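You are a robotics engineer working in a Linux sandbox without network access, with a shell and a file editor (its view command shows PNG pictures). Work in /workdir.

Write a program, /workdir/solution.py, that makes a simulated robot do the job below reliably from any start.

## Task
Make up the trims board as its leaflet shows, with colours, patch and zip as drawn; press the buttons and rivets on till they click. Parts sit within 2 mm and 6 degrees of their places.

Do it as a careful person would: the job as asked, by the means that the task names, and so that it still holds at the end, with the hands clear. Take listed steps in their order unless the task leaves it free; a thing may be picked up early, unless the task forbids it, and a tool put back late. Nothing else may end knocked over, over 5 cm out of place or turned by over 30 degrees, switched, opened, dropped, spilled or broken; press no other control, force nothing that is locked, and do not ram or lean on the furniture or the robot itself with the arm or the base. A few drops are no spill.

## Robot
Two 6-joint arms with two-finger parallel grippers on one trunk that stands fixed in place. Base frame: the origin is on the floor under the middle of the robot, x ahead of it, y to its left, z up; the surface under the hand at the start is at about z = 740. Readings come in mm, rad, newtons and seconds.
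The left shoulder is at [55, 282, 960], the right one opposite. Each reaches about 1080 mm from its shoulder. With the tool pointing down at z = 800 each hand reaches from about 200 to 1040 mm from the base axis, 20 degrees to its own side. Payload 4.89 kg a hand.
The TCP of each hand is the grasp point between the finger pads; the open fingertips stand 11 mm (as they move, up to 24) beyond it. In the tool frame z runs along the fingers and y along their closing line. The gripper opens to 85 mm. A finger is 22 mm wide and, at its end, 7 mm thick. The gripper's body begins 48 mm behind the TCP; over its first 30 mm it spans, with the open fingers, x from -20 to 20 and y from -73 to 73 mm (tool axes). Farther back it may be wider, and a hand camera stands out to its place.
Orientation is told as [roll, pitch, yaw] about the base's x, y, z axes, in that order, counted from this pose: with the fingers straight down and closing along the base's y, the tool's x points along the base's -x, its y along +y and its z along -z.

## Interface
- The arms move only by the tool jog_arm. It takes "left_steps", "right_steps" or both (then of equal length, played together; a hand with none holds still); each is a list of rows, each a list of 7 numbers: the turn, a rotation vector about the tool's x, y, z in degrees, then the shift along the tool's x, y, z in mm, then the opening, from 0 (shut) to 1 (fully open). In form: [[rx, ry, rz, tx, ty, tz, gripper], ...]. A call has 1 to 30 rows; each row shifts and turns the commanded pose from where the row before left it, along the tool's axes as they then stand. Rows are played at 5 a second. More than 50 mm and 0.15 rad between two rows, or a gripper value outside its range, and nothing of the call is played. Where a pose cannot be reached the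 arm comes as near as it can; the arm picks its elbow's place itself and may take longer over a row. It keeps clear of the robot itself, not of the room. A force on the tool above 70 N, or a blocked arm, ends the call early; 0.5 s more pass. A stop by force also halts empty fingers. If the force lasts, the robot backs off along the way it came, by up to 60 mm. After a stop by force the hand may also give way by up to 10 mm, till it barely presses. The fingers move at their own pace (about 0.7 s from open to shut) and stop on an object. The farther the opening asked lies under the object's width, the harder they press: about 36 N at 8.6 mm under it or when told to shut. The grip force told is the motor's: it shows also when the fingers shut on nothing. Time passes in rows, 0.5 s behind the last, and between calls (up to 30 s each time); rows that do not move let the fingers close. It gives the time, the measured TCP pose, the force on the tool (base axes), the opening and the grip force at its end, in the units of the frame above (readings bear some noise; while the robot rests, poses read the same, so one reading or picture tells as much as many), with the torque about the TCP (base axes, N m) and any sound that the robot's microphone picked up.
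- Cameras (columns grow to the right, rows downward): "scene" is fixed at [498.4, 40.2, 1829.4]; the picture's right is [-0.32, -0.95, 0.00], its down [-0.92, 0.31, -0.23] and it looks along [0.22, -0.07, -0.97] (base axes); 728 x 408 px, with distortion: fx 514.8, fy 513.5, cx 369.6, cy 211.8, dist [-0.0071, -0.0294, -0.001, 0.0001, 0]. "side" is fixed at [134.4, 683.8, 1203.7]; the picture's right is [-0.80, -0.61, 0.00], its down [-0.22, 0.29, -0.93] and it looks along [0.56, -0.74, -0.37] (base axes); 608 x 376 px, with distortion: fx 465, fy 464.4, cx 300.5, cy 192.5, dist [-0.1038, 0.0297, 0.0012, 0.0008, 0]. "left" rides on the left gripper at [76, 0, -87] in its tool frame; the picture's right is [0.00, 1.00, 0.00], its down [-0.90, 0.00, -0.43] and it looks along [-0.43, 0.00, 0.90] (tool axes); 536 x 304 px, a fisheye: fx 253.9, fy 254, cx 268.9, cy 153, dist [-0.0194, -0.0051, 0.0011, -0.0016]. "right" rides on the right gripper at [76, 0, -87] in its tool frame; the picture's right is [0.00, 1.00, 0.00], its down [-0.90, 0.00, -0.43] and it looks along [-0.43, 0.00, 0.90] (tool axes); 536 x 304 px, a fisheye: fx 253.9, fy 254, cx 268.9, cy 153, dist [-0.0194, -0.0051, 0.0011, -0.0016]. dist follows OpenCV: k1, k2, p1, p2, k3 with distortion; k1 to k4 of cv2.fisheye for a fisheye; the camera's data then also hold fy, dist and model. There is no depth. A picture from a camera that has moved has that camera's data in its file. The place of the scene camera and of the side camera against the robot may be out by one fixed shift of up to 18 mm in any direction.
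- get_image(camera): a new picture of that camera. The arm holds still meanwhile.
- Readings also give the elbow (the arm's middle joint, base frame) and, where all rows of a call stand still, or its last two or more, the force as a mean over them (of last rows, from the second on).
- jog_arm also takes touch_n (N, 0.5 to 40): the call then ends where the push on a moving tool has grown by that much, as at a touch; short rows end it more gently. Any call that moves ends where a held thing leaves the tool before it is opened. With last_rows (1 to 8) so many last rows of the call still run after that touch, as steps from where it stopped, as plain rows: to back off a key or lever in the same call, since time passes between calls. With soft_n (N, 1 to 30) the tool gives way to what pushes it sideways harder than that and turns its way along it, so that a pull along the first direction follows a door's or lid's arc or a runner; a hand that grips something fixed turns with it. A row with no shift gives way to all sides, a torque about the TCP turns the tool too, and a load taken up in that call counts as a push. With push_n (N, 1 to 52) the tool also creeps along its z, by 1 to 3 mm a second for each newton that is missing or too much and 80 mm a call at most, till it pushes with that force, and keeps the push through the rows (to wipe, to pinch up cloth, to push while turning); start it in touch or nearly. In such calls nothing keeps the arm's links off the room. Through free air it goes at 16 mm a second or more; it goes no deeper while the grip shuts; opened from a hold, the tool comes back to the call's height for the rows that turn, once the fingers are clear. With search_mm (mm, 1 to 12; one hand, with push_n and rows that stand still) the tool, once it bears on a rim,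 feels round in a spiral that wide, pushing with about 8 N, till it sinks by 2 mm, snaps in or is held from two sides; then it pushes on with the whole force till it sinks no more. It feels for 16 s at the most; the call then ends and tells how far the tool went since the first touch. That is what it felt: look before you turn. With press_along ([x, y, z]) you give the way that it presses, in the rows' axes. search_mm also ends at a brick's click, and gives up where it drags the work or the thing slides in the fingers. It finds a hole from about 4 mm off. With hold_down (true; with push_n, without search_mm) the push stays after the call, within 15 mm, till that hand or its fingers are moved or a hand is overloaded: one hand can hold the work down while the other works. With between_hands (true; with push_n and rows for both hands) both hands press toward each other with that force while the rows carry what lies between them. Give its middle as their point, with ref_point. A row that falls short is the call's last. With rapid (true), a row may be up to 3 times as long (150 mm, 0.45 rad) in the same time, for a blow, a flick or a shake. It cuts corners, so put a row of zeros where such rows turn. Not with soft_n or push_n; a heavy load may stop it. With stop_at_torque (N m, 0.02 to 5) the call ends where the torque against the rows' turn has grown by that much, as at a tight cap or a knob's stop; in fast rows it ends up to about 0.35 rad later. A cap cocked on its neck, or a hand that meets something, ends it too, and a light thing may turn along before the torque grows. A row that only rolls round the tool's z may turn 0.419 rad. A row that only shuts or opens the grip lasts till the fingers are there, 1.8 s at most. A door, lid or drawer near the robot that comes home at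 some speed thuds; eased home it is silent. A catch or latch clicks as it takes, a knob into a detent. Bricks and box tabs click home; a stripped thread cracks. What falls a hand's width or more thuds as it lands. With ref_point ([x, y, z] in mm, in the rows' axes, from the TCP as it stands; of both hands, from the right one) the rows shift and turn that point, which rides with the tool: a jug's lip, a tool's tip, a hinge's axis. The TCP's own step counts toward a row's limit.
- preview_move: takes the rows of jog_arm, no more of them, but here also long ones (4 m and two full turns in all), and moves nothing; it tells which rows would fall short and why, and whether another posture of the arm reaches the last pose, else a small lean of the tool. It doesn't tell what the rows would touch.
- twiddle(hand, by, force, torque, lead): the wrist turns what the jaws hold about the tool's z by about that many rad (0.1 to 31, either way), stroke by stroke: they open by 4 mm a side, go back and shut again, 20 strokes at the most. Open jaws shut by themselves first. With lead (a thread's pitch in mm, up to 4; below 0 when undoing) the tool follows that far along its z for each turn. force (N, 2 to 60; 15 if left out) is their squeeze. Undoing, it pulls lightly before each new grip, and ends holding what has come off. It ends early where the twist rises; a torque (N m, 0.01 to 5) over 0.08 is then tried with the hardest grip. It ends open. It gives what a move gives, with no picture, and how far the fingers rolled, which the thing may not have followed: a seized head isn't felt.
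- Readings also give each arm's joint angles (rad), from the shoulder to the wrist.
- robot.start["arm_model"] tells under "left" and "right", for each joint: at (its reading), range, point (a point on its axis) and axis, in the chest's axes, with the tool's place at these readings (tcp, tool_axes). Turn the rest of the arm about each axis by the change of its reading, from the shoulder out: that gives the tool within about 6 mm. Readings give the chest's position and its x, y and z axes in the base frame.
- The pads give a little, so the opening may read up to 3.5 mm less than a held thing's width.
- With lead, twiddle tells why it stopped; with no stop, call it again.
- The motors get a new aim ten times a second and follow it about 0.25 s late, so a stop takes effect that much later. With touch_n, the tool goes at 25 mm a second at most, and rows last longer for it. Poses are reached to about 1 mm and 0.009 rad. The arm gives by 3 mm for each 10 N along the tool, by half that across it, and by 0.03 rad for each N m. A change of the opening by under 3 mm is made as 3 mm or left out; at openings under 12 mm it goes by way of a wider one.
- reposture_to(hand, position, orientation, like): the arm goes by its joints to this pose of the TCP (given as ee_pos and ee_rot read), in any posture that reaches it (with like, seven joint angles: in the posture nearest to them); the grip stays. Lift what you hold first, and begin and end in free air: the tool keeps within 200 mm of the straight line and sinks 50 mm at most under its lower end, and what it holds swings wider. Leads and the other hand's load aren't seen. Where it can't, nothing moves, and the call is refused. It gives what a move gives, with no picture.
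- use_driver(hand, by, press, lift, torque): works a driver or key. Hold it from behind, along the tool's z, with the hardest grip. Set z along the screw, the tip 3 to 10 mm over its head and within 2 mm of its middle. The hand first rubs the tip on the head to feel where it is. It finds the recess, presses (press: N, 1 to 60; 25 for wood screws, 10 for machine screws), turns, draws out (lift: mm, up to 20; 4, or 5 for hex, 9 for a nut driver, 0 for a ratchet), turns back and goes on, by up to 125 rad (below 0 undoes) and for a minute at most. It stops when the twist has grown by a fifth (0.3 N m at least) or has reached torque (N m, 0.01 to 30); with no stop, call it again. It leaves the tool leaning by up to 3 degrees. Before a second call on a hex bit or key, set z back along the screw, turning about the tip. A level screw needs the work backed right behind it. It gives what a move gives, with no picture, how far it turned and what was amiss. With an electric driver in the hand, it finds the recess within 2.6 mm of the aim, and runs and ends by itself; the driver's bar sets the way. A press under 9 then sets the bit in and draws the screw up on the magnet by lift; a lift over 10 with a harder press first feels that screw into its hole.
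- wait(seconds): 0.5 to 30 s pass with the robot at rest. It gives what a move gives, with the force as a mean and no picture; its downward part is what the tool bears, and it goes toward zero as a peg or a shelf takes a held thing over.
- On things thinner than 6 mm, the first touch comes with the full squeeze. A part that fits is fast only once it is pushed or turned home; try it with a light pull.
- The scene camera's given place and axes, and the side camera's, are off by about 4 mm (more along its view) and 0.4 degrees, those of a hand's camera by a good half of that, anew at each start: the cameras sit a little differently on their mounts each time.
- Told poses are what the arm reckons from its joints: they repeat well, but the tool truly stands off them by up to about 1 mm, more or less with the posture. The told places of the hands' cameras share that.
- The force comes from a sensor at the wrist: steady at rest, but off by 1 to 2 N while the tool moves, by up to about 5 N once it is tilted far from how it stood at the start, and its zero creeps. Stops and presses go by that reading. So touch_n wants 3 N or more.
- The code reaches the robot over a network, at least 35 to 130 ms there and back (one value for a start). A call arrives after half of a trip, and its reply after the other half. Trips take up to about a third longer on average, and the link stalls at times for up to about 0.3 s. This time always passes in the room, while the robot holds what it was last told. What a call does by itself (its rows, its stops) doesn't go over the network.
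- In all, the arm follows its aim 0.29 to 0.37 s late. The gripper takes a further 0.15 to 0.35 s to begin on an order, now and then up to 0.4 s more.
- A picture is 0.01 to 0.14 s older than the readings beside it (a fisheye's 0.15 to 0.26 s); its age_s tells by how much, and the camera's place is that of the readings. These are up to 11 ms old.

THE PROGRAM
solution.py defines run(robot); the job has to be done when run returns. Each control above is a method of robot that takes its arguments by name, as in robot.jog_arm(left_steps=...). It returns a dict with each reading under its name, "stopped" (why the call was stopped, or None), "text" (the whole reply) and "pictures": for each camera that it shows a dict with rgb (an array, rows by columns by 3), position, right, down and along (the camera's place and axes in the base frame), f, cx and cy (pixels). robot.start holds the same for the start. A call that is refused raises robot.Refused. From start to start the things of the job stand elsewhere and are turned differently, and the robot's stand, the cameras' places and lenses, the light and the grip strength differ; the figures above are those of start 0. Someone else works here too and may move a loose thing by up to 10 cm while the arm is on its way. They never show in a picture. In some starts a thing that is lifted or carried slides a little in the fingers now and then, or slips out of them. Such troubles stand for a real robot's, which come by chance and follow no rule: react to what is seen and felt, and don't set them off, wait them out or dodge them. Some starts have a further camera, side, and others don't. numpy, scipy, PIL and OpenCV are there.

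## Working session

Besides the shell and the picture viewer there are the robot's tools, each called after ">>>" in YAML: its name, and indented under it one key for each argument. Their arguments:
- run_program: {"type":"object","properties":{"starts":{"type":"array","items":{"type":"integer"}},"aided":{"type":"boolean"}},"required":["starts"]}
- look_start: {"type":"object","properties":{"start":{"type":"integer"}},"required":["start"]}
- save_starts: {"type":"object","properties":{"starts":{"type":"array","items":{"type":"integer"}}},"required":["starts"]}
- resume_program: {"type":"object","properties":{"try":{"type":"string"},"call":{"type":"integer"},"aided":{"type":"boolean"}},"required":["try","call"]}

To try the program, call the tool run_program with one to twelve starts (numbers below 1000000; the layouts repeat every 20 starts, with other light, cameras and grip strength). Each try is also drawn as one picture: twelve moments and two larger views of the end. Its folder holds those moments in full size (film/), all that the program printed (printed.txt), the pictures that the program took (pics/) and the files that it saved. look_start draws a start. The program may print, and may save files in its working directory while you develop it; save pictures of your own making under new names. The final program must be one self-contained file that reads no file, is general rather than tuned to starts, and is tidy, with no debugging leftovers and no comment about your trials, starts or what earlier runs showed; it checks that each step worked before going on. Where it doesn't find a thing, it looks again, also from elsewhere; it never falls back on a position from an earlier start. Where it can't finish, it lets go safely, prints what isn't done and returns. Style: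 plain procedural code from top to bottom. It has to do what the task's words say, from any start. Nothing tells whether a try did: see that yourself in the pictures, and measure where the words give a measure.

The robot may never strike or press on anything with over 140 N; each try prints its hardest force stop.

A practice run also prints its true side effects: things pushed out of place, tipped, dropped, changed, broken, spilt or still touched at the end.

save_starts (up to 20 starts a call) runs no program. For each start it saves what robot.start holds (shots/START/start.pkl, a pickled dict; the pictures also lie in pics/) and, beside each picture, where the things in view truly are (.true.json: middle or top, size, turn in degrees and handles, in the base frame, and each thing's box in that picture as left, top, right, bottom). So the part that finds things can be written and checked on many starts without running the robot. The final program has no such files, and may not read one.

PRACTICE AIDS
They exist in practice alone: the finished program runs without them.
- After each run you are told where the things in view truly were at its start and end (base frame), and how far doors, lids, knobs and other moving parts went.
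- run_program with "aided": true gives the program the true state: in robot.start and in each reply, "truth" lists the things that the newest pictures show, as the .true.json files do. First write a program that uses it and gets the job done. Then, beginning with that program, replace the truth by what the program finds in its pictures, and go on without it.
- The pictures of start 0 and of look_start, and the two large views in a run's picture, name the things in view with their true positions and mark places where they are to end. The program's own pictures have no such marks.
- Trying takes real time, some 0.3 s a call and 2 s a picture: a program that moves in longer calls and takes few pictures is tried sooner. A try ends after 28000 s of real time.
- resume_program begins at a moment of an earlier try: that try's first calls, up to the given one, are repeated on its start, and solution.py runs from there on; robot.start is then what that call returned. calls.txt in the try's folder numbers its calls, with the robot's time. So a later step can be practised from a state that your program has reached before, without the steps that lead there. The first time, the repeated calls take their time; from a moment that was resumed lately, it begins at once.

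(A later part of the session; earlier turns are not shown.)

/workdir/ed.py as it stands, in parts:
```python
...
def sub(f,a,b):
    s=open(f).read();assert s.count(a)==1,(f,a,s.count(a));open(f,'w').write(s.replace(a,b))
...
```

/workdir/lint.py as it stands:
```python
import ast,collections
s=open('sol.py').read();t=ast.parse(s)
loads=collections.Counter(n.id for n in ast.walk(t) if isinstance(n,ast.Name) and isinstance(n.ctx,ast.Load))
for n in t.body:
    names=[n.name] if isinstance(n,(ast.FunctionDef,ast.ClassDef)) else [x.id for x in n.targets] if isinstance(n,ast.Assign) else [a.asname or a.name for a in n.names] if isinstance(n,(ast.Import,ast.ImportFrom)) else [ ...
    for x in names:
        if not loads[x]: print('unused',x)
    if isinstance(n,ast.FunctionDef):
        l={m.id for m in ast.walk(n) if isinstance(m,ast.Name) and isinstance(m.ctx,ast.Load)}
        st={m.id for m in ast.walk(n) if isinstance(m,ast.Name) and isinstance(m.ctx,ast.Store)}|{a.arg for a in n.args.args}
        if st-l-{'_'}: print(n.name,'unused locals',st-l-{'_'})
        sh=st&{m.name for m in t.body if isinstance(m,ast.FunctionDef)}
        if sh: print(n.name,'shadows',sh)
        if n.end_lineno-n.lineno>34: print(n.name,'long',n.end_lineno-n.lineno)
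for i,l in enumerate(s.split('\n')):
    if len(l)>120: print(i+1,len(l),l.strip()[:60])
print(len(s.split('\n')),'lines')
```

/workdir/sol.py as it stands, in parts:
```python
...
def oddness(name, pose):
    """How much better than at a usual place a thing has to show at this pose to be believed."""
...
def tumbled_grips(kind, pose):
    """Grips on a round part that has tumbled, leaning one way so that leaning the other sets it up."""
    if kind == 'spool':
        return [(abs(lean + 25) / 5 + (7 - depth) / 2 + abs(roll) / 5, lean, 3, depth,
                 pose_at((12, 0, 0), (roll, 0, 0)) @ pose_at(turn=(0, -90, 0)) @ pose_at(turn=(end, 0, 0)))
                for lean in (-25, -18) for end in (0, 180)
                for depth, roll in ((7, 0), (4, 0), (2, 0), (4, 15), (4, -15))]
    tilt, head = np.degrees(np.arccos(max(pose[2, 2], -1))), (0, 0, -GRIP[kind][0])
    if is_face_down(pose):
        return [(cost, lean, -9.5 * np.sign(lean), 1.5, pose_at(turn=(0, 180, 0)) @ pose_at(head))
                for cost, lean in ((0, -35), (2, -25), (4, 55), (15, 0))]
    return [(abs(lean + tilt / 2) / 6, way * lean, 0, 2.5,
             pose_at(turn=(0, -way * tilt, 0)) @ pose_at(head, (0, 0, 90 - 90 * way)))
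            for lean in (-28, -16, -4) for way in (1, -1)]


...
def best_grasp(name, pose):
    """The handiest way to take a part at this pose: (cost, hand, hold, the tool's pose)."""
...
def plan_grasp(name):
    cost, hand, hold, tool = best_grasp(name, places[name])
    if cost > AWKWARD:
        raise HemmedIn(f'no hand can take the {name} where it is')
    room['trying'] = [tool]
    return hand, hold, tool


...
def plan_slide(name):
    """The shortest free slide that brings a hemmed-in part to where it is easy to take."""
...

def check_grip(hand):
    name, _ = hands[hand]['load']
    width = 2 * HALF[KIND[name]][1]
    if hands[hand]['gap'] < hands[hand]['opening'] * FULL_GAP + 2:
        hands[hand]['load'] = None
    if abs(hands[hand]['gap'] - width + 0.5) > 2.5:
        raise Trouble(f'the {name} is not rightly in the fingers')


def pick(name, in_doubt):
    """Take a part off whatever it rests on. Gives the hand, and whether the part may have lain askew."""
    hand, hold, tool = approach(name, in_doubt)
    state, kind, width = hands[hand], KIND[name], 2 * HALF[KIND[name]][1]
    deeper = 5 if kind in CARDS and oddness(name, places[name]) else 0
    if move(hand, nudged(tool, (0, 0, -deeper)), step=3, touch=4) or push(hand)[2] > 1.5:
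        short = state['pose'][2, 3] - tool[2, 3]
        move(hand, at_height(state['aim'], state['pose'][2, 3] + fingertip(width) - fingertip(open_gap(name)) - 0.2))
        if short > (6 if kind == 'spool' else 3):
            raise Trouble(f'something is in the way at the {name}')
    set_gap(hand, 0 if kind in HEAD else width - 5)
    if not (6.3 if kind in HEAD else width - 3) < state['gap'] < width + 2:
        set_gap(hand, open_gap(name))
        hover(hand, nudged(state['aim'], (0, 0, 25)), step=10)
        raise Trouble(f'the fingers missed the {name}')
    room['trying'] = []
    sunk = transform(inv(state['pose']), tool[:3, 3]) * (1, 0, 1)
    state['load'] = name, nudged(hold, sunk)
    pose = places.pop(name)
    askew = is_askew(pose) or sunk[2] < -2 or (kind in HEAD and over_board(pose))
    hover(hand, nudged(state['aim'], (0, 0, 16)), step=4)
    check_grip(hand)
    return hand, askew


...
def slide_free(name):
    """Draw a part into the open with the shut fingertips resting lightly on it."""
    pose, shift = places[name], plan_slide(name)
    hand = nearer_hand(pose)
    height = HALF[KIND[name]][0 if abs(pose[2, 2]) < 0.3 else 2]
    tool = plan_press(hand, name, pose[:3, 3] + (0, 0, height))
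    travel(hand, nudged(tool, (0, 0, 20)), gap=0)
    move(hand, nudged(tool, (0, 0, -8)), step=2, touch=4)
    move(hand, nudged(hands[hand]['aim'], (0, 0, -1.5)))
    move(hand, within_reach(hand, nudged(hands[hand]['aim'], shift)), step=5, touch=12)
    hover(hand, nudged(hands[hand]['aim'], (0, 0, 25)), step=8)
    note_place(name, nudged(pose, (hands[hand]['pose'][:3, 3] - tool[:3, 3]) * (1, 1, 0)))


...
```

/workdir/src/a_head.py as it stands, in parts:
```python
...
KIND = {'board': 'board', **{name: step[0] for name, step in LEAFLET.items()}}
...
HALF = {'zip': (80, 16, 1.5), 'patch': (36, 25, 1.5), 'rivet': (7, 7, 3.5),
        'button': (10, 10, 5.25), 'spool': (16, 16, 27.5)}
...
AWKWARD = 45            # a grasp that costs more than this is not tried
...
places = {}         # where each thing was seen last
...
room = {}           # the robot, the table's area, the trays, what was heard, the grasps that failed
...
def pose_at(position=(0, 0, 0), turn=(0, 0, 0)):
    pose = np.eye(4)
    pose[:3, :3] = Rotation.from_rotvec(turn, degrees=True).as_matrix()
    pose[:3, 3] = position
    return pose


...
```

```bash
cd /workdir && cat src/b_vision.py | head -c 29000
```

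```text
# ---------------------------------------------------------------- pictures

def camera_pose(picture):
    pose = pose_at(picture['position'])
    pose[:3, :3] = Rotation.from_matrix(np.c_[picture['right'], picture['down'], picture['along']]).as_matrix()
    return pose


def project(view, points):
    """Pixels of points that are given in the frame of a hand's fisheye camera."""
    off_axis = np.hypot(points[..., 0], points[..., 1]) + 1e-9
    angle = np.arctan2(off_axis, points[..., 2])
    scale = angle * np.polyval([*view['dist'][::-1], 1], np.minimum(angle, 1.4) ** 2) / off_axis
    return points[..., :2] * scale[..., None] * (view['f'], view['fy']) + (view['cx'], view['cy'])


def sample(image, pixels):
    return map_coordinates(image, [pixels[..., 1], pixels[..., 0]], order=1, mode='nearest')


def masked(view, solids):
    """The view without the pixels that some convex solids, given by their corners, hide."""
    hidden = np.zeros(view['clear'].shape, np.uint8)
    for corners in solids:
        inside = np.linspace(corners[:, None], corners[None, :], 5).reshape(-1, 3)
        pixels = project(view, transform(inv(view['camera']), inside))
        cv2.fillConvexPoly(hidden, cv2.convexHull(pixels.astype(np.int32)), 1)
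    return dict(view, clear=view['clear'] * (1 - cv2.dilate(hidden, np.ones((7, 7), np.uint8))))


def finger_solids(tool, gap):
    pad, tip = gap / 2, fingertip(gap)
    finger = (11, ((pad, tip), (pad + 7, tip), (pad + 14, tip - 40), (pad, tip - 40)))
    knuckle = (20, ((pad + 3, tip - 36), (pad + 30, tip - 36), (pad + 38, tip - 45),
                    (75, -65), (75, -80), (5, -75), (5, -55)))
    return [transform(tool, [(x, side * y, z) for x in (-width, width) for y, z in profile])
            for side in (1, -1) for width, profile in (finger, knuckle)]


def tones_of(rgb):
    logs = np.log(rgb + 12)
    return np.stack([logs[..., 0] - logs[..., 1], logs[..., 2] - logs[..., 1], np.log(rgb.mean(-1) + 12)], -1)


def table_colour(picture):
    """The camera's colour cast: the commonest greyish colour in front of the robot."""
    points = grid(np.arange(450, 800, 7), np.arange(-350, 350, 7), TABLE)
    pixels = project(picture, transform(inv(camera_pose(picture)), points))
    smooth = cv2.GaussianBlur(picture['rgb'].astype(float), (0, 0), 1.5)
    colours = np.stack([sample(smooth[..., channel], pixels) for channel in range(3)], -1)
    colours = colours[colours[:, 1] > 0.6 * np.median(colours[:, 1])]
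    hues, middle = tones_of(colours)[:, :2], np.zeros(2)
    for spread in (0.4, 0.25, 0.15, 0.08):
        distance = norm(hues - middle, axis=1)
        near = distance < max(spread, np.percentile(distance, 10))
        middle = np.median(hues[near], axis=0)
    colour = np.median(colours[near], axis=0)
    return colour / colour[1]


def prepare(hand, picture):
    """A view: the picture with its camera's corrected pose, its tones and its clear pixels."""
    state = hands[hand]
    view = dict(picture, camera=camera_pose(picture) @ state['mount'], tool=state['pose'], maps={})
    rows, columns = np.indices(picture['rgb'].shape[:2])
    view['clear'] = 1.0 * (np.hypot(columns - view['cx'], rows - view['cy']) < view['f'])
    view['clear'][:3] = view['clear'][-3:] = 0
    smooth = cv2.GaussianBlur(picture['rgb'].astype(float), (0, 0), 0.7)
    view['balanced'] = smooth / state['cast']
    view['light'] = cv2.GaussianBlur((picture['rgb'] / state['cast'] / 255) ** 2.2, (0, 0), 0.7)
    tones = tones_of(view['balanced'])
    tones[smooth.min(-1) > 232, :2] = (0.06, -0.1)      # overexposed pixels count as off-white
    brightness = tones[..., 2] + 0.34 * (tones[..., 1] > 0.15)
    view = masked(view, finger_solids(state['pose'], state['gap']))
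    tones[..., 2] -= np.percentile(brightness[view['clear'] > 0], 60)
    view['maps']['hole'] = np.minimum(cv2.morphologyEx(tones[..., 2], cv2.MORPH_BLACKHAT, np.ones((17, 17))) / 0.6, 1)
    return dict(view, tones=tones)


def likeness(view, colour):
    """For each pixel, from 0 to 1, how like that colour it is."""
    if colour not in view['maps']:
        ranges = [TONES[each] for each in (GROUND if colour == 'ground' else [colour])]
        misses = [(view['tones'] - np.clip(view['tones'], low, high)) / soft for low, high, soft in ranges]
        view['maps'][colour] = np.exp(-(np.square(misses) @ (1, 1, 0.1)).min(0))
    return view['maps'][colour]


# ---------------------------------------------------------------- finding things by colour

def table_area(views):
    """Two corners of the part of the table that lies before the leaflets, or None."""
    xs, ys = np.arange(450, 1150, 2), np.arange(-800, 801, 10)
    rising = compared = bare = seen = 0
    for view in views:
        pixels = project(view, transform(inv(view['camera']), grid(xs, ys, TABLE))).reshape(len(xs), -1, 2)
        light, clear = sample(view['tones'][..., 2], pixels), sample(view['clear'], pixels)
        paper = sample(likeness(view, 'white'), pixels) * (light > 0)
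        both = clear[6:] * clear[:-6] * (abs(ys) < 350)
        rising = rising + (both * paper[6:] * np.clip((light[6:] - light[:-6]) / 0.2, 0, 1)).sum(1)
        compared = compared + both.sum(1)
        bare, seen = bare + clear * sample(likeness(view, 'table'), pixels), seen + clear
    step = rising / np.maximum(compared, 30)
    foot = xs[4 + np.argmax(step > 0.7 * step.max())]
    across = ys[bare[xs < foot].sum(0) > 0.4 * seen[xs < foot].sum(0) + 5]
    if step.max() < 0.25 or len(across) < 5:
        return None
    return np.array([(foot - 480, across.min()), (foot, across.max())], float)


def card_marks(kind, colour, pose):
    if is_face_down(pose):
        x, y, z = HALF[kind]
        return [(colour, 1, circle(y - 5, -z)[0]),
                (colour, 0.9, rectangle(4 - x, x - 4, 4 - y, y - 4, -z, 4)[0]),
                (colour, 0, rectangle(-5 - x, x + 5, -5 - y, y + 5, -z, 4)[0])]
    if kind == 'zip':
        return [('red', 1, circle(2, 6, 4)[0] + (-39, 0, 0)),
                ('blue', 0.9, grid((-20, 5, 30, 58), (-9, 9), 2)),
                (colour, 0.9, grid((-76, -69, 69, 76), (-10, 10), 1.5))]
    return [('red', 0.8, circle(1, 1.5, 4)[0] + (0, -17, 0)),
            ('red', 1, grid(np.linspace(-27, 27, 8), -17, 1.5)),
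            ('red', 0, rectangle(-34, 34, -24, -10, 1.5, 3)[0]),
            (colour, 0.9, grid((-32, -16, 0, 16, 32), (-7, 4, 21), 1.5))]


def spool_marks(colour, pose):
    if not is_tumbled(pose):
        end = np.r_[circle(8, 27.5, 6)[0], circle(12.5, 27.5)[0]]
        return [('cream', 1, end), ('hole', 0, end), ('hole', 0.8, circle(1, 27.5, 4)[0]),
                (colour, 0.75, *circle(13, 4)), (colour, 0.7, *circle(12, -3))]
    around = np.r_[grid(0, (-23, 23), (-18, 0, 18)), grid(0, (-9, 9), (-38, 38))]
    thread = np.r_[circle(13, -18)[0], circle(13, 18)[0]]
    away, outward = (each / norm(each, axis=1)[:, None] for each in (around + (25, 0, 0), thread * (1, 1, 0)))
    return [(colour, 1, np.r_[grid(10, (-7, 7), (-7, 7)), grid(12, 0, (-10, 0, 10))]),
            (colour, 1, thread, outward), (colour, 0, around, away), ('ground', 0.8, around, away)]


def stud_marks(kind, colour, pose):
    radius, _, top = HALF[kind]
    if colour == 'silver' and pose[2, 3] < BOARD + 2:
        colour = 'white'    # only this narrower range tells silver from the grey table
    if 0.8 > pose[2, 2] > -0.8:
        rings = (2, 0.5, 4), (0.65 * radius, top - 1.8, 8), (2.5, 1.5 - top, 4)
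        body = [(colour, 1, circle(*ring)[0]) for ring in rings]
    else:
        rings = (0.3 * radius, top, 4), (0.7 * radius, top - 1, 8), (0.9 * radius, top - 2, 6)
        body = [(colour, 0.9, np.concatenate([circle(*ring)[0] for ring in rings]))]
    around = circle(radius + 5, 0)[0] @ pose[:3, :3] + (0, 0, (top - 1) * pose[2, 2] ** 2)
    return [*body, (colour, 0, around), ('ground', 0.9, around)]


def marks(name, pose):
    """What tells a thing: groups of (colour, share of the points that show it, points).

    A share of 0 stands for points that must not show it. Points with normals count only where
    they face the camera. The first group looks alike at any yaw.
    """
    kind, colour = KIND[name], COLOUR[name]
    if kind in CARDS:
        return card_marks(kind, colour, pose)
    if kind in HEAD:
        return stud_marks(kind, colour, pose)
    if kind == 'spool':
        return spool_marks(colour, pose)
    return [(colour, 1, np.r_[circle(40, 0)[0], circle(80, 0)[0]]),
            (colour, 1, rectangle(-125, 125, -85, 85, 0, 4)[0]),
            (colour, 0, rectangle(-138, 138, -98, 98, -5, 4)[0]),
            ('white', 1, rectangle(57, 119, 27, 75, 0, 2)[0])]


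def match(views, groups, poses, benefit=0):
    """For each of many poses, from 0 to 1, how well the views show those marks there.

    Marks that are out of sight count as missing, or, with the benefit of the doubt, as shown.
    """
    score, turns = np.ones(len(poses)), poses[:, :3, :3].transpose(0, 2, 1)
    for colour, share, points, *normals in groups:
        shown = seen = 0
        for view in views:
            rays = points @ turns + poses[:, None, :3, 3] - view['camera'][:3, 3]
            pixels, distance = project(view, rays @ view['camera'][:3, :3]), norm(rays, axis=2)
            weight = sample(view['clear'], pixels) * np.minimum(350 / distance, 1) ** 5
            if normals:
                weight *= 3 * ((normals[0] @ turns * rays).sum(2) < -0.15 * distance)
            shown = shown + (weight * sample(likeness(view, colour), pixels)).mean(1)
            seen = seen + weight.mean(1)
        shown = (shown + benefit * share * np.maximum(0.08 - seen, 0)) / np.maximum(seen, 0.08)
        score *= np.minimum(shown / share, 1) if share else (1 - shown) ** 2
    return score


def spread_about(pose, anchor, spots, yaws):
    """Copies of the pose with its anchor point on each spot, turned by each yaw."""
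    poses = np.tile([pose_at(turn=(0, 0, yaw)) @ pose for yaw in yaws], (len(spots), 1, 1))
    poses[:, :2, 3] = np.repeat(spots[:, :2], len(yaws), axis=0) - poses[:, :2, :3] @ anchor
    return poses


def resting_poses(name):
    """How a thing can be at rest, each as (the level under it, pose), the likeliest first."""
    kind = KIND[name]
    if kind == 'board':
        return [(TABLE, pose_at((0, 0, BOARD)))]
    rests = [(TRAY, pose_at((0, 0, HOLDER[kind] + HALF[kind][2])))]
    rests += [(level, pose_at((0, 0, level + height), (0, -tilt, 0)))
              for tilt, height in ((0, HALF[kind][2]), *TUMBLED[kind])
              for level in (TABLE, TRAY, BOARD, *np.add(BOARD, LEDGES[kind])) if tilt or level != HOLDER[kind]]
    return sorted(rests, key=lambda rest: oddness(name, rest[1]))


def has_level(name, pose, level):
    """Whether, by what is known of the board, a thing at this spot can rest on this level."""
    if KIND[name] not in ROUND:
        return True
    if KIND[name] == 'spool' or level < BOARD or not over_board(pose):
        return (level >= BOARD) == over_board(pose)
    return (level > BOARD) == any((abs(transform(inv(places[card]), pose[:3, 3])) < HALF[card])[:2].all()
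                                  for card in fitted.intersection(CARDS))


def nearest_rest(name, pose):
    """Of the resting poses at the same spot and heading, the one that is most like this pose."""
    rests = []
    for level, rest in resting_poses(name):
        if has_level(name, pose, level):
            turn = pose[:2, :3] @ rest[:2, :3].T
            yaw = np.degrees(np.arctan2(turn[1, 0] - turn[0, 1], np.trace(turn)))
            rests.append(nudged(rest, (*pose[:2, 3], 0), (0, 0, yaw)))
    return min(rests, key=lambda rest: abs(rest[2, 3] - pose[2, 3]) + norm(turn_between(rest, pose)))


def oddness(name, pose):
    """How much better than at a usual place a thing has to show at this pose to be believed."""
    kind = KIND[name]
    if kind == 'board':
        return 0
    if kind == 'spool':
        return 0.08 * (pose[2, 3] > (TABLE + 19 if is_tumbled(pose) else TRAY + 30))
    if is_tumbled(pose) and has_heading(name, pose):
        return 0.15
    return 0.11 * (is_askew(pose) or abs(pose[2, 3] - HOLDER[kind] - HALF[kind][2]) > 1.5)


def search(views, name, rest, low, high):
    """The few best places for a thing that rests so, between two corners, each as (score, pose)."""
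    kind, groups = KIND[name], marks(name, rest)
    anchor = groups[0][2].mean(0)
    turn = 0 if not has_heading(name, rest) else 15 if kind in ROUND else 6
    step = {'board': 8.0, 'spool': 6.0}.get(kind, 3.0) if turn else 3.0
    spots = grid(np.arange(low[0], high[0], step), np.arange(low[1], high[1], step), 0)
    spots = spots[is_vacant(name, spots)]
    colour, share, points = groups[0]
    for probe in (points[:1], points):
        first = match(views, [(colour, share, probe)], spread_about(rest, anchor, spots, [0]))
        spots = spots[np.argsort(-first)[:1 + np.sum(first > 0.3 * first.max())]]
    poses = spread_about(rest, anchor, spots[:1000] if turn else spots, np.arange(0, 360, turn or 360))
    scores, found = match(views, groups, poses), []
    while len(found) < 3 and scores.max() > 0.12:
        best = poses[scores.argmax()]
        scores[norm(poses[:, :2, 3] - best[:2, 3], axis=1) < 15 + 3 * step] = 0
        for shrink in (0.6, 0.4, 0.25, 0.15):
            offsets = shrink * np.array([0, -1, 1, -2, 2])
            nearby = spread_about(best, np.zeros(3), best[:3, 3] + grid(step * offsets, step * offsets, 0),
                                  turn * offsets if turn else [0])
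            finer = match(views, groups, nearby)
            best = nearby[finer.argmax()]
        found.append((finer.max(), best))
    return found


# ---------------------------------------------------------------- measuring things by their edges

def silhouette(rim, bottom, top, eye):
    """The stretches of a prism's two rims that bound it as seen from the eye."""
    points, normals = rim
    facing = ((eye - points) * normals).sum(1) > 0
    upper, lower = facing != (eye[2] > top), facing != (eye[2] < bottom)
    return (np.r_[points[upper] + (0, 0, top), points[lower] + (0, 0, bottom)],
            np.r_[normals[upper], normals[lower]])


def spool_rims(colour, eye):
    """The rims of a spool that show well: of its near end, and where its thread or its body ends."""
    points, normals = circle(1, 0, 48)
    facing = normals @ eye / (norm(eye[:2]) + 1e-9)
    rims = []
    for end in (-1, 1):
        steep = (end * eye[2] - 27.5) / (norm(eye[:2]) + 1e-9)
        arcs = []
        if steep > (0 if colour == 'white' else 0.4):
            arcs.append((16, 27.5, facing * norm(eye[:2]) < 16))
        if steep > 0.6:
            rims.append(circle(3.5, end * 27.5))
        if norm(eye[:2]) > 45 and colour != 'white':
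            arcs.append((16 if steep > 0 else 14.4, 23.9, facing > 0.4))
        if norm(eye[:2]) > 30 and steep <= 0 and (colour == 'white' or norm(eye) < 155):
            arcs.append((16, 27.5, facing > 0.4))
        rims += [(points[shown] * radius + (0, 0, end * z), normals[shown]) for radius, z, shown in arcs]
    return rims


def stud_rims(kind, eye):
    """The rims of a button or a rivet: of its head, and of its hole or its shank where they show."""
    (radius, _, top), (upper, lower) = HALF[kind], HEAD[kind]
    steep = eye[2] / (norm(eye[:2]) + 1e-9)
    if steep < -1:
        return [circle(radius - 0.1, top - lower + 0.4, 48), circle(2, -top)]
    points, normals = silhouette(circle(radius - 0.2, 0, 48), top - lower, top - upper, eye)
    if steep > 0.9:
        return [(points, normals)]
    toward_shank = eye * (1, 1, 0) / norm(eye[:2]) * np.sign(steep)
    free = normals @ toward_shank < 0.8
    end, outward = circle(4.3, -top, 24)
    shown = outward @ toward_shank > 0.4
    return [(points[free], normals[free]), (end[shown], outward[shown])]


def outline(name, eye):
    """The edges of a thing as seen from the eye, in its own frame: points and directions."""
    kind = KIND[name]
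    if kind == 'board':
        rims = [rectangle(52, 124, 22, 80, 0.2, 12),
                silhouette(rectangle(-130, 130, -90, 90, 0, 12), -13.5, -1.7, eye)]
    elif kind in CARDS:
        x, y, z = HALF[kind]
        rims = [silhouette(rectangle(-x, x, -y, y, 0, 14), -z, z, eye)]
        if eye[2] > 0:
            rims.append(rectangle(-64, 64, -13, 13, 2.3) if kind == 'zip' else rectangle(-30, 30, -20, -14, 1.6, 6))
    elif kind == 'spool':
        rims = spool_rims(COLOUR[name], eye)
    else:
        rims = stud_rims(kind, eye)
    points, normals = (np.concatenate(column) for column in zip(*rims))
    directions = np.cross((0, 0, 1), normals)
    if kind == 'spool' and norm(eye[:2]) > 45:
        angles = np.arctan2(eye[1], eye[0]) + np.array([-1, 1]) * np.arccos(15 / norm(eye[:2]))
        radius = 14.6 if COLOUR[name] == 'white' else 15.4
        flanks = np.concatenate([grid(radius * np.cos(a), radius * np.sin(a), range(-18, 19, 3)) for a in angles])
        points, directions = np.r_[points, flanks], np.r_[directions, np.tile((0, 0, 1), (len(flanks), 1))]
    return points, directions


def find_edges(view, name, to_camera, reach):
    """Where the outline's points show, within reach pixels: (points, pixels, normals, found)."""
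    points, directions = outline(name, inv(to_camera)[:3, 3])
    pixels = project(view, transform(to_camera, points))
    along = project(view, transform(to_camera, points + 0.1 * directions)) - pixels
    normals = along[:, ::-1] * (1, -1) / norm(along, axis=1)[:, None]
    offsets = np.arange(-reach - 1.5, reach + 1.6, 0.5)
    lines = pixels[:, None] + offsets[:, None] * normals[:, None]
    profile = np.stack([sample(view['light'][..., channel], lines) for channel in range(3)], -1)
    profile /= 2.2 * (profile.mean(1, keepdims=True) + 0.02)
    profile = profile @ np.array([(1, -1, 0), (0, -1, 1), (0.15, 0.15, 0.15)]).T
    slope, offsets = norm(profile[:, 4:] - profile[:, :-4], axis=2), offsets[2:-2]
    peaks = (slope[:, 1:-1] >= slope[:, :-2]) & (slope[:, 1:-1] > slope[:, 2:])
    rating = peaks * slope[:, 1:-1] * np.exp(-0.5 * (offsets[1:-1] / reach) ** 2)
    row, best = np.arange(len(points)), rating.argmax(1) + 1
    offset = offsets[best] + 0.5 * vertex(slope[row, best - 1], slope[row, best], slope[row, best + 1])
    edge = pixels + offset[:, None] * normals
    seen = sample(view['clear'], pixels) * sample(view['clear'], edge) > 0.99
    return points[seen], edge[seen], normals[seen], 1.0 * (rating.max(1) > 0.035)[seen]


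def vertex(before, peak, after):
    """Where a parabola through three equally spaced values has its top."""
    return np.clip(0.5 * (before - after) / np.minimum(before - 2 * peak + after, -1e-9), -1, 1)


def find_pins(view, to_camera, reach):
    """Where the board's bare pegs, pins and tacks show, each as two edges at right angles."""
    blueness = np.maximum(view['balanced'][..., 2] - view['balanced'][..., 0], -10).astype(np.float32)
    covered = [LEAFLET[name][2] + HALF[KIND[name]] for name in fitted]
    found = []
    for x, y, radius, height in PINS:
        axis = grid(x, y, (0, height / 2, height))
        ends = project(view, transform(to_camera, axis))
        if sample(view['clear'], ends).min() < 1 or any(abs(x - c[0]) < c[3] and y == c[1] for c in covered):
            continue
        width = radius * view['f'] / norm(transform(to_camera, axis[1]))
        shaft = ends[2] - ends[0]
        size = int(abs(shaft).max() / 2 + width + 6)
        spots = np.stack(np.meshgrid(*[np.arange(-size, size + 1)] * 2), -1) + ends[1].round() - ends[0]
        distance = norm(spots - np.clip(spots @ shaft / (shaft @ shaft + 1e-9), 0, 1)[..., None] * shaft, axis=2)
        shape, window = erf((width - distance) / 1.7) + erf((width + distance) / 1.7), distance < width + 4
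        shape = (0.5 * (shape[window].mean() - shape) * window).astype(np.float32)
        area = cv2.getRectSubPix(blueness, (2 * (size + reach) + 1,) * 2, tuple(ends[1].round()))
        dip = cv2.matchTemplate(area, shape, cv2.TM_CCORR) / (shape ** 2).sum()
        row, column = np.unravel_index(dip.argmax(), dip.shape)
        if 0 < min(row, column) and max(row, column) < 2 * reach and dip.max() > 15:
            shift = column + vertex(*dip[row, column - 1:column + 2]), row + vertex(*dip[row - 1:row + 2, column])
            found.append((axis[[1, 1]], np.tile(ends[1] + shift - reach, (2, 1)), np.eye(2), np.full(2, 6.0)))
    return found


def measure(views, name, pose, slack, reaches=(5, 3, 2), mount_slack=(0,) * 6):
    """Lay a thing's outline on the edges in the views.

    slack tells how far the pose may be off (shift and turn along the base axes), mount_slack
    the same of the camera on its hand. Gives the pose, the share of the outline that lies on
    an edge, and the camera's correction.
    """
    scale = np.r_[slack, mount_slack]

    def to_camera(view, change):
        step = change * scale
        return inv(view['camera'] @ pose_at(step[6:9], step[9:])) @ nudged(pose, step[:3], step[3:6])

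    def misses(change):
        return np.concatenate([((project(view, transform(to_camera(view, change), points)) - pixels) * normals).sum(1)
                               for view, (points, pixels, normals, _) in zip(views, edges)])

    change, free = np.zeros(12), np.flatnonzero(scale)
    for reach in reaches:
        edges = []
        for view in views:
            found = [find_edges(view, name, to_camera(view, change), reach)]
            if name == 'board':
                found += find_pins(view, to_camera(view, change), reach)
            edges.append([np.concatenate(column) for column in zip(*found)])
        trust = np.concatenate([found[3] for found in edges])
        if len(trust) < 8:
            return pose, 0.0, np.eye(4)
        for tolerance in np.linspace(reach, 0.25 * reach, 5):
            miss = misses(change)
            slopes = np.stack([misses(change + 0.01 * np.eye(12)[i]) - miss for i in free], 1) / 0.01
            weighted = slopes.T * trust / (1 + (miss / tolerance) ** 2) ** 2
            change[free] -= np.linalg.solve(weighted @ slopes + np.eye(len(free)), weighted @ miss + change[free])
    step = change * scale
    share = np.mean((trust > 0) & (abs(misses(change)) < 0.6 * reaches[-1]))
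    return nudged(pose, step[:3], step[3:6]), share, pose_at(step[6:9], step[9:])


def sight(view, pose):
    """How well a view shows a spot: the clearer and the nearer, the better."""
    points = transform(inv(view['camera']), circle(15, 0)[0] + pose[:3, 3])
    return sample(view['clear'], project(view, points)).mean() / norm(points[0]) ** 2


def find_hole(views, name, pose):
    """The hole that a button or a rivet shows if it lies on its head: (how dark it is, where).

    That takes three close views; without them the darkness is not a number.
    """
    views = [view for view in views if sight(view, pose) > 260 ** -2]
    if KIND[name] not in HEAD or len(views) < 3:
        return np.nan, None
    across = np.arange(-7.5, 7.6, 0.75)
    spots = pose[:3, 3] + grid(across, across, np.arange(1.5, 13, 1.5))
    points = spots[:, None] + np.r_[[(0, 0, 0)], circle(3.2, 0, 8)[0]]
    light = np.array([sample(view['tones'][..., 2], project(view, transform(inv(view['camera']), points)))
                      for view in views])
    darkness = np.median(light[..., 1:].min(2) - light[..., 0], axis=0)
    return darkness.max(), spots[darkness.argmax()]


def settle(views, name, pose):
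    """Measure a resting thing in the best views: (pose, share). It may lie propped on something."""
    kind, (darkness, hole) = KIND[name], find_hole(views, name, pose)
    if darkness > DARK_HOLE:
        pose = pose_at(hole - (0, 0, HALF[kind][2]), (0, 180, 0))
    elif darkness < DARK_HOLE / 2 and is_face_down(pose):
        pose = nearest_rest(name, pose_at(pose[:3, 3] - (0, 0, HALF[kind][2])))
    rest = nearest_rest(name, pose)
    views = sorted(views, key=lambda view: -sight(view, pose))[:3]
    yaw, tilt = 8 * has_heading(name, pose), 8 * (kind in CARDS)
    level, propped = (3, 3, 0, 0, 0, yaw), (4, 4, 4, tilt, tilt, yaw)
    tries = [(0, rest, level, (3, 2)), (0, rest, level, (7, 4, 2))]
    if kind in ROUND and yaw:
        turns = range(30, 360, 30) if kind in HEAD else (-15, 15)
        tries += [(0, nudged(rest, turn=(0, 0, turn)), level, (6, 4, 2)) for turn in turns]
    elif kind in (*CARDS, *HEAD):
        tries.append((0.1, pose, propped if len(views) > 1 else level, (8, 6, 4, 2)))
    best = pose, 0.0
    for doubt, start, slack, reaches in tries:
        if best[1] < 0.92:
            found, share, _ = measure(views, name, start, slack, reaches)
            if share - doubt > best[1] and (kind in CARDS or found[2, 3] > pose[2, 3] - 2 or not doubt):
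                best = found, share - doubt
    return best


def fits_ground(views, name, pose, level):
    """From 0 to 1, how well the ground round a part agrees with the level that it is to rest on."""
    if KIND[name] not in ROUND or level >= BOARD or over_board(pose):
        return float(has_level(name, pose, level))
    ring = circle(HALF[KIND[name]][0] + (18 if has_heading(name, pose) else 6), 0, 24)[0]
    spot = pose_at((*pose[:2, 3], level))
    return 0.6 + 0.4 * match(views, [('table' if level == TABLE else 'wood', 0.2, ring)], spot[None])[0]


def is_vacant(name, spots):
    """For each of these spots, whether the part may be there, as nothing like it is known to be."""
    taken = [(pose[:3, 3], HALF[KIND[other]][0] + 4) for other, pose in places.items()
             if other != name and KIND[other] in ROUND]
    if COLOUR[name] == 'silver':
        taken += [(middle, 18) for middle in transform(places['board'], grid((66, 88, 110), (38, 64), 0))]
    if COLOUR[name] in ('white', 'silver') and 'zip' in places:
        taken += [(middle, 20) for middle in transform(places['zip'], grid((-64, 64), 0, 0))]
    vacant = np.ones(len(spots), bool)
    for middle, radius in taken if KIND[name] in ROUND else ():
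        vacant &= norm(spots[:, :2] - middle[:2], axis=1) > radius
    return vacant


def rate(views, name, pose, benefit=0):
    """Measure a thing near a pose: (how well it shows there, up to about 0.9; its pose)."""
    pose, share = settle(views, name, pose)
    score = match(views, marks(name, pose), pose[None], benefit)[0]
    return min(score, 0.8) ** 0.5 * share, pose


def find(views, name, low, high, least=0.3):
    """The likeliest pose of a thing between two corners, or None if nothing there is rated that high."""
    last, best_rating, best = places.get(name), least, None
    if last is not None:
        rating, pose = rate(views, name, last, benefit=0.8)
        if rating > 0.3:
            best_rating, best = rating - oddness(name, pose), pose
        else:
            last = None
    for level, rest in resting_poses(name):
        if best_rating < min(0.76, 0.85 - oddness(name, rest)):
            for score, pose in search(views, name, rest, low, high):
                ground = fits_ground(views, name, pose, level)
                if score * ground > 0.2:
                    rating, pose = rate(views, name, pose)
                    elsewhere = last is not None and norm(pose[:2, 3] - last[:2, 3]) > 20
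                    rating = rating * ground ** 0.5 - oddness(name, pose) - 0.2 * elsewhere
                    if rating > best_rating and is_vacant(name, pose[None, :3, 3])[0]:
                        best_rating, best = rating, pose
    return best
```

```bash
cd /workdir && cat src/b_vision.py | tail -c +29001; cat harness.py h_all.py h_drop2.py build.py rep.sh par.sh ends.py ed.py
```

```text
# ======================= development harness =======================
import pickle, time, traceback, sys
np.set_printoptions(suppress=True, precision=1, linewidth=200)
LOG=[]; H={'truth':{}, 't':0, 'stack':[]}
TN={'board':'trims board','zip':'zip card','patch':'waist patch','rivet':'patch rivet','button':'tack button','spool':'sample spool'}
OUT=open('dev.txt','w')
def say(*a): print('%6.1f'%H['t'],*a,file=OUT,flush=True)
def wrap(n,after=None,before=None):
    f=globals()[n]
    def g(*a,**k):
        H['stack'].append(n)
        try:
            b=before(*a,**k) if before else None
            r=f(*a,**k)
        except Trouble as e:
            if not getattr(e,'said',0) and str(e)!='practice': say('TROUBLE',n,e,'pic',len(LOG)-1);e.said=1
            raise
        finally: H['stack'].pop()
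        if after: after(r,b,*a,**k)
        return r
    globals()[n]=g
class Spy:
    def __init__(s,r): s.r=r;s.start=r.start;s.Refused=r.Refused
    def get_image(s,**k):
        r=s.r.get_image(**k);H['now']=r.get('truth') or []
        for t in H['now']:
            key=(t['name'],tuple(t['centre']))
            held=[st['pose']@st['load'][1] for st in hands.values() if st['load']]
            if not any(k[0]==key[0] and norm(np.subtract(k[1],key[1]))<2.5 for k in H['truth']) and not any(norm(p[:3,3]-key[1])<25 for p in held):
                H['truth'][key]=t
                if H.get('go') and t['name'] in TN.values(): say('   new place',t['name'],t['centre'],t['yaw'],t['tilt'])
        return r
    def jog_arm(s,**k):
        r=s.r.jog_arm(**k);H['t']=r['t']
        t=[l[:100] for l in r['text'].split('\n') if not l.startswith(('t:','left_','right_','chest','left joints','right joints','taken','stops so'))]
        t=[l[:60] for l in t if not l.startswith('heard') and not('as much as' in l and H['stack'][-2] in('set_down','thread_on','pick'))]
        if t: say('   ',H['stack'][-2:],t)
        return r
def a_prepare(v,b,hand,p):
    st=hands[hand];LOG.append(dict(pic={k:x for k,x in p.items() if k!='rgb'},png=cv2.imencode('.png',p['rgb'])[1],hand=hand,state={k:st[k] for k in('mount','cast','pose','gap','load','shoulder')},places=dict(places),fitted=set(fitted),truth=H.get('now'),stack=list(H['stack']),name=H.get('name'),t=H['t'],area=room.get('area'),trays=room.get('trays')))
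def tr(name,pose):
    c=[t for t in H.get('now',[]) if t['name']==TN[KIND[name]]]
    if not c: return ''
    t=min(c,key=lambda t:norm(t['centre']-pose[:3,3]));return f"true-est {t['centre']-pose[:3,3]} z {t['centre'][2]} tilt {t['tilt']}"
def a_measure(r,b,views,name,*a,**k): H['share']=r[1];H['meas']=r[0];H['max']=max(H.get('max',0),r[1])
def b_fit(name,*a,**k): H['name']=name;H['go']=1;say('==',name)
def a_load(r,b,hand,view):
    n,h=hands[hand]['load'];d=inv(b)@h
    if norm(d[:3,3])>2 or H['max']<.5:say('  load pic',len(LOG)-1,'slip',d[:3,3],turn_between(np.eye(4),d),'sh %.2f'%H['max'],tr(n,view['tool']@h))
def a_board(r,b,views):
    if not r or H['share']<.85 or norm(places['board'][:2,3]-b[:2,3])>2.2: say('  board',r,places['board'][:2,3]-b[:2,3],'%.2f'%turn_between(b,places['board'])[2],'sh %.2f'%H['share'])
def a_thread(r,b,hand,name,seat,*a,**k):
    if not r or norm(hands[hand]['pose'][:2,3]-seat[:2,3])>1: say('  thread',r,'err',hands[hand]['pose'][:3,3]-seat[:3,3],turn_between(seat,hands[hand]['pose']),'F',push(hand))
def a_check(r,b,hand,name,*a,**k):
    if H['share']<(.52 if KIND[name] in HEAD else .7): say('  check pic',len(LOG)-1,(H['meas'][:3,3]-destination(name)[:3,3])@hands[hand]['pose'][:3,:3],turn_between(destination(name),H['meas']),'sh %.2f'%H['share'],tr(name,destination(name)))
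def a_approach(r,b,name,*a): say('  approach pic',len(LOG)-1,r[0],attitude(r[0],r[2]).round(),tr(name,places[name]))
def a_move(r,b,hand,goal,*a,**k):
    if H['stack'][-1:]==['press_home'] and 'gap' not in k and push(hand)[2]>32: say('    press z %.1f'%hands[hand]['pose'][2,3],'F',push(hand))
def a_survey(r,b,names,*a,**k):
    o=[]
    for n in names:
        if n not in places: o.append(n+' MISSING');continue
        c=[t for t in H['truth'].values() if t['name']==TN[KIND[n]]]
        e=min([norm(t['centre']-places[n][:3,3]-(0,0,{'board':7,'zip':3}.get(n,0))) for t in c],default=0)
        if e>3:o.append(f'{n} off {e:.0f}')
    if o: say('survey pic',len(LOG)-1,o)
wrap('prepare',a_prepare);wrap('measure',a_measure);wrap('settle',a_measure);wrap('fit',None,b_fit);wrap('measure_load',a_load,lambda h,v:(H.update(max=0),hands[h]['load'][1])[1]);wrap('measure_board',a_board,lambda v:places['board'])
wrap('thread_on',a_thread);wrap('check_place',a_check);wrap('approach',a_approach);wrap('move',a_move);wrap('survey',a_survey)
wrap('set_gap',lambda r,b,h,g:say('  gap',hands[h]['gap'],'tip z %.1f'%hand_corners(hands[h]['pose'],hands[h]['gap'])[:,2].min(),'F',push(h)) if H['stack'][-1:]==['pick'] and (push(h)[2]>3 or abs(hands[h]['gap']-2*HALF[KIND[H['name']]][1])>2) else None)
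wrap('pick',None);wrap('calibrate',lambda r,b,h:say('calibrated',h,'%.2f'%H['share']) if H['share']<.95 else 0)
for n in('press_home','line_up','put_on','fetch','check_all','close_views','look_at_place'):wrap(n)
wrap('slide_free',lambda r,b,n:say('  SLID',b[:3,3],places[n][:3,3]),lambda n:places[n])
wrap('set_down',lambda r,b,h:say('  set down',b,places[b][:3,3]),lambda h:hands[h]['load'][0])
wrap('is_seated',lambda r,b,v,n:None if r or H['share']<.3 else say('  NOT seated',n,'sh %.2f'%H['share'],'pic',len(LOG)-1))
wrap('find_nearby',lambda r,b,v,n:say('  nearby moved %.1f'%r,'pic',len(LOG)-1,tr(n,places[n]),'zz %.2f'%places[n][2,2]) if r>4 else None)
real_run=run
def run(robot):
    try: real_run(Spy(robot))
    except Exception: say(traceback.format_exc());print('CRASH')
    T=robot.get_image(camera='scene').get('truth') or []
    b=[t for t in T if t['name']=='trims board']
    if b:
        Bp=pose_at((*b[0]['centre'][:2],BOARD),(0,0,b[0]['yaw']));o=[]
        for n,(k,_,p) in LEAFLET.items():
            d=transform(Bp,p);t=min([t for t in T if t['name']==TN[k]],key=lambda t:norm(t['centre']-d),default=None)
            if t is None: o.append(n+' unseen');continue
            e=norm((t['centre']-d)[:2]);dz=t['centre'][2]-dict(zip=758,patch=755,button=759,rivet=761,spool=781)[k]
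            if e>2.2 or abs(dz)>.6 or t['tilt']%180>2 or k in CARDS and abs((t['yaw']-b[0]['yaw']+180)%360-180)>2: o.append(f"{n} {e:.1f} dz {dz} tilt {t['tilt']}")
        say('RESULT',o or 'ok')
    say('END cpu %.0f'%time.process_time(),'pics',len(LOG),sorted(set(LEAFLET)-fitted));pickle.dump(LOG,open('log.pkl','wb'))
DROP=set(LEAFLET)
# practice of recovery: the harness itself lets each chosen part go once on its way
_line_up=line_up;DROPPED=set()
def line_up(hand,name):
    if name in DROPPED or name not in DROP: return _line_up(hand,name)
    DROPPED.add(name);st=hands[hand];rng=np.random.default_rng(int(abs(st['pose'][0,3])*100))
    _,turn=plan_placing(hand,name,st['load'][1],obstacles(name));goal=raised(hand,nudged(destination(name)@turn@inv(st['load'][1]),(0,0,75)))
    a=raised(hand,st['aim']);move(hand,a)
    ends=[np.r_[p[:3,3],attitude(hand,p)] for p in (a,goal)];d=norm((ends[1]-ends[0])[:3]);f=min(1,rng.uniform(0,1.15))
    at=lambda f:(lambda q:tool_pose(q[:3],q[5],q[3:5]))(ends[0]+np.clip(f,0,1)*(ends[1]-ends[0]))
    move(hand,at(f-80/d))
    st['load']=None
    move(hand,at(f+40/d),gap=open_gap(name),step=int(rng.choice([20,40])),rest=3)
    say('  LET GO');raise Trouble('practice')
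_cv=close_views
def close_views(pose):
    v=_cv(pose)
    if 'approach' in H['stack'] and KIND[H['name']] in HEAD and EXTRA:
        H['stack'].append('extra')
        for yaw,aside in((60,-75),(-60,75)):
            p=transform(pose_at(pose[:3,3],(0,0,yaw)),(25,aside,0))
            look_from(nearer_hand(pose),(min(p[0],room['area'][1,0]-20),p[1],CLEAR+25),yaw)
        H['stack'].pop()
    return v
def look_from(hand, position,yaw=0):
    travel(hand, tool_pose(position,yaw), None if hands[hand]['load'] else FULL_GAP)
    return without_load(hand, look(hand))
EXTRA=0
import glob,sys
src=''.join(open(f).read() for f in sorted(glob.glob('/workdir/src/[a-z]_*.py'))).rstrip()+'\n'
open('/workdir/sol.py','w').write(src)
if len(sys.argv)>1:
    open('/workdir/solution.py','w').write(src+('' if sys.argv[1]=='final' else '\n\n'+'\n'.join(open(a).read() for a in sys.argv[1:])))
for d in runs/$1_*; do echo "--- $d"; python3 - $d <<'P'
import sys,re,numpy as np
for l in open(sys.argv[1]+'/dev.txt'):
    if '==' in l: cur=l.split('==')[1].strip();continue
    if 'new place' in l and 'trims' not in l or 'set down' in l: continue
    m=re.search(r'approach pic.*true-est \[(.*?)\]',l)
    if m:
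        e=np.array(m[1].split(),float)-(0,0,2.5*(cur=='zip'))
        if np.linalg.norm(e)<2: continue
    elif 'approach pic' in l: continue
    if 'press z' in l and float(re.findall(r'[-\d.]+',l)[-1])<45: continue
    if 'left the tool' in l: continue
    print(re.sub(' +',' ',l.rstrip())[:150],'<'+cur+'>' if 'cur' in dir() and 'END' not in l and 'RES' not in l else '')
P
done
s=$1;shift;python3 build.py
OMP_NUM_THREADS=1 python3 $s 0 "$@" > o0.txt 2>&1 & sleep 2; OMP_NUM_THREADS=1 python3 $s 1 "$@" > o1.txt 2>&1; wait; cat o0.txt o1.txt
import sys, numpy as np
P=np.array([(-98,57),(-40,57),(18,57),(87,-45),(-40,-2),(-105,-58),(-63,-58),(-21,-58),(21,-58),(61,-45),(113,-45)],float)
for line in open(sys.argv[1]):
    a,b=line.split('|'); s,x,y,t=map(float,a.split()); q=np.array(b.split(),float).reshape(-1,2)
    def err(x,y,t):
        c,s_=np.cos(np.radians(t)),np.sin(np.radians(t))
        return np.linalg.norm((q-(x,y))@np.array([[c,-s_],[s_,c]])-P,axis=1)
    raw=err(x,y,t)
    g=np.linspace(-.5,.5,11)
    best=min((err(x+i,y+j,t+k) for i in g for j in g for k in g),key=lambda e:(e**2).sum())
    print(int(s),'max as printed %.1f'%raw.max(),' within rounding of board pose %.1f'%best.max())
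A,B,C,D='src/a_head.py','src/b_vision.py','src/c_motion.py','src/d_task.py'
def sub(f,a,b):
    s=open(f).read();assert s.count(a)==1,(f,a,s.count(a));open(f,'w').write(s.replace(a,b))
def fn(f,name,new):
    import re
    s=open(f).read();m=re.search(r'^def '+name+r'\(.*?(?=^def |^# ----|\Z)',s,re.S|re.M);assert m,name
    open(f,'w').write(s[:m.start()]+(new.strip('\n')+'\n\n\n' if new.strip() else '')+s[m.end():])
```

```bash
cd /workdir && cp -r src src_029 && cat > e46.py <<'E'
from ed import *
sub(C,"""        return [(abs(lean + 25) / 5 + (7 - depth) / 2 + abs(roll) / 5, lean, 3, depth,
                 pose_at((12, 0, 0), (roll, 0, 0)) @ pose_at(turn=(0, -90, 0)) @ pose_at(turn=(end, 0, 0)))
                for lean in (-25, -18) for end in (0, 180)
                for depth, roll in ((7, 0), (4, 0), (2, 0), (4, 15), (4, -15))]
""","""        return [(abs(lean + 25) / 5 + (7 - depth) / 2 + abs(roll) / 5 + (along - 12) / 2, lean, 3, depth,
                 pose_at((along, 0, 0), (roll, 0, 0)) @ pose_at(turn=(0, -90, 0)) @ pose_at(turn=(end, 0, 0)))
                for lean in (-25, -18) for end in (0, 180) for along in (12, 22)
                for depth, roll in ((7, 0), (4, 0), (2, 0), (4, 15), (4, -15), (2, 15), (2, -15))]
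""")
sub(C,"""    cost, hand, hold, tool = best_grasp(name, places[name])
    if cost > AWKWARD:
""","""    pose = places[name]
    cost, hand, hold, tool = best_grasp(name, pose)
    failures = sum(norm(failed[:2, 3] - pose[:2, 3]) < max(HALF[KIND[name]]) + 25 for failed in room['failed'])
    if cost > AWKWARD or (failures > 2 and oddness(name, pose)):
""")
sub(D,"""    room['trying'] = []
    sunk =""","""    sunk =""")
sub(D,"""    check_grip(hand)
    return hand, askew
""","""    check_grip(hand)
    room.update(trying=[], failed=[])
    return hand, askew
""")
sub(D,"""    pose, shift = places[name], plan_slide(name)
""","""    room.update(trying=[], failed=[])
    pose, shift = places[name], plan_slide(name)
""")
E
python3 e46.py && python3 build.py && python3 lint.py; head -30 t33.py; echo ....; head -30 t35.py; echo ....; head -30 t39.py; nproc
```

```text
measure long 35
unused run
1544 lines
from lg import *
D=pickle.load(open('studs.pkl','rb'))+pickle.load(open('studs114.pkl','rb'))
D.sort(key=lambda d:(COLOUR[d['name']],d['true']['tilt']))
_med=np.median;H=[]
def depth(views,name,pose):
    def med(*a,**k):
        r=_med(*a,**k);H.append(r.max());return r
    np.median=med;del H[:];find_hole(views,name,pose);np.median=_med
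    return H[-1] if H else -1
for d in D[int(sys.argv[1])::2]:
    V=[view_of(e) for e in d['es'][::-1]][::-1];c=np.array(d['true']['centre'],float);n=d['name'];o='';bad=0
    for W in (V[:3],V)[:len(V)-2]:
        try:
            find_nearby(W,n);p=places[n];tl=np.degrees(np.arccos(np.clip(p[2,2],-1,1)));dp=depth(W,n,p)
            o+=' | %s %.0f h%.2f'%((p[:3,3]-c).round(1),tl,dp);bad|=norm(p[:3,3]-c)>2 or abs(tl-d['true']['tilt'])>20 or .17<dp<.32 or dp==-1
        except Trouble: o+=' LOST';bad=1
    if bad: print(d['run'][:3],d['run'][-3:],d['i'],COLOUR[n],d['true']['tilt'],c[2],o)
....
from lg import *
D=pickle.load(open('studs2.pkl','rb'))
D.sort(key=lambda d:(COLOUR[d['name']],d['true']['tilt']))
for d in D[int(sys.argv[1])::2]:
    V=[view_of(e) for e in d['es'][::-1]][::-1];c=np.array(d['true']['centre'],float);n=d['name'];o='';bad=0;p0=places[n]
    for k,W in enumerate((V[:3],V[2:5],V[5:])):
        if not W: continue
        if k<2: places[n]=p0
        try:
            find_nearby(W,n);p=places[n];tl=np.degrees(np.arccos(np.clip(p[2,2],-1,1)));dp=find_hole(W,n,p)[0]
            b=norm(p[:3,3]-c)>2.5 or abs(tl-d['true']['tilt'])>20 or .17<dp<.32;bad|=b
            o+=' | %s %.0f h%.2f r%.2f'%((p[:3,3]-c).round(1),tl,dp,rate(W,n,p)[0]) if b else ' | ok'
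        except Trouble: o+=' | LOST';bad=1
    if bad: print(d['run'][-3:],d['i'],COLOUR[n],d['true']['tilt'],c[2],o)
....
from lg import *
def rep(run,n,p,t): print(run,n,None if p is None else ((p[:3,3]-t['centre']).round(1),'%.0f/%d'%(np.degrees(np.arccos(np.clip(p[2,2],-1,1))),t['tilt'])),flush=True)
if sys.argv[1]=='0':
  for run,idx,n in (('202',range(157,160),'silver button'),('202',range(179,182),'silver button'),('213',range(136,139),'silver button'),('213',range(146,149),'silver button'),('201',range(174,177),'red button'),('201',range(184,187),'red button')):
    L=getlog('029_start'+run);V=[view_of(L[i]) for i in idx[::-1]][::-1];p0=places[n]
    t=min([t for t in (true_of(L[i],n,p0[:3,3]) for i in idx) if t],key=lambda t:norm(t['centre']-p0[:3,3]))
    try: find_nearby(V,n);rep(run,n,places[n],t)
    except Trouble: rep(run,n,None,t)
for run,n,c in ((('217','zip',(828,-22,786)),),(('207','gold button',(648,-53,766)),))[int(sys.argv[1])]:
    L=getlog('029_start'+run);G=[];last=None
    for i in range(len(L)-22,len(L)):
        if L[i]['stack'][-1]=='survey':
            z=round(L[i]['state']['pose'][2,3],-1)
            if z!=last: G.append([])
            G[-1].append(i);last=z
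    for g in G[-3:]:
        V=[view_of(L[i]) for i in g];places.pop(n,None);t0=time.time()
        p=find(V,n,*room['area'],.18);rep(run,n,p,dict(centre=c,tilt=0));print(g,p is not None and rate(V,n,p)[0],time.time()-t0)
2
```

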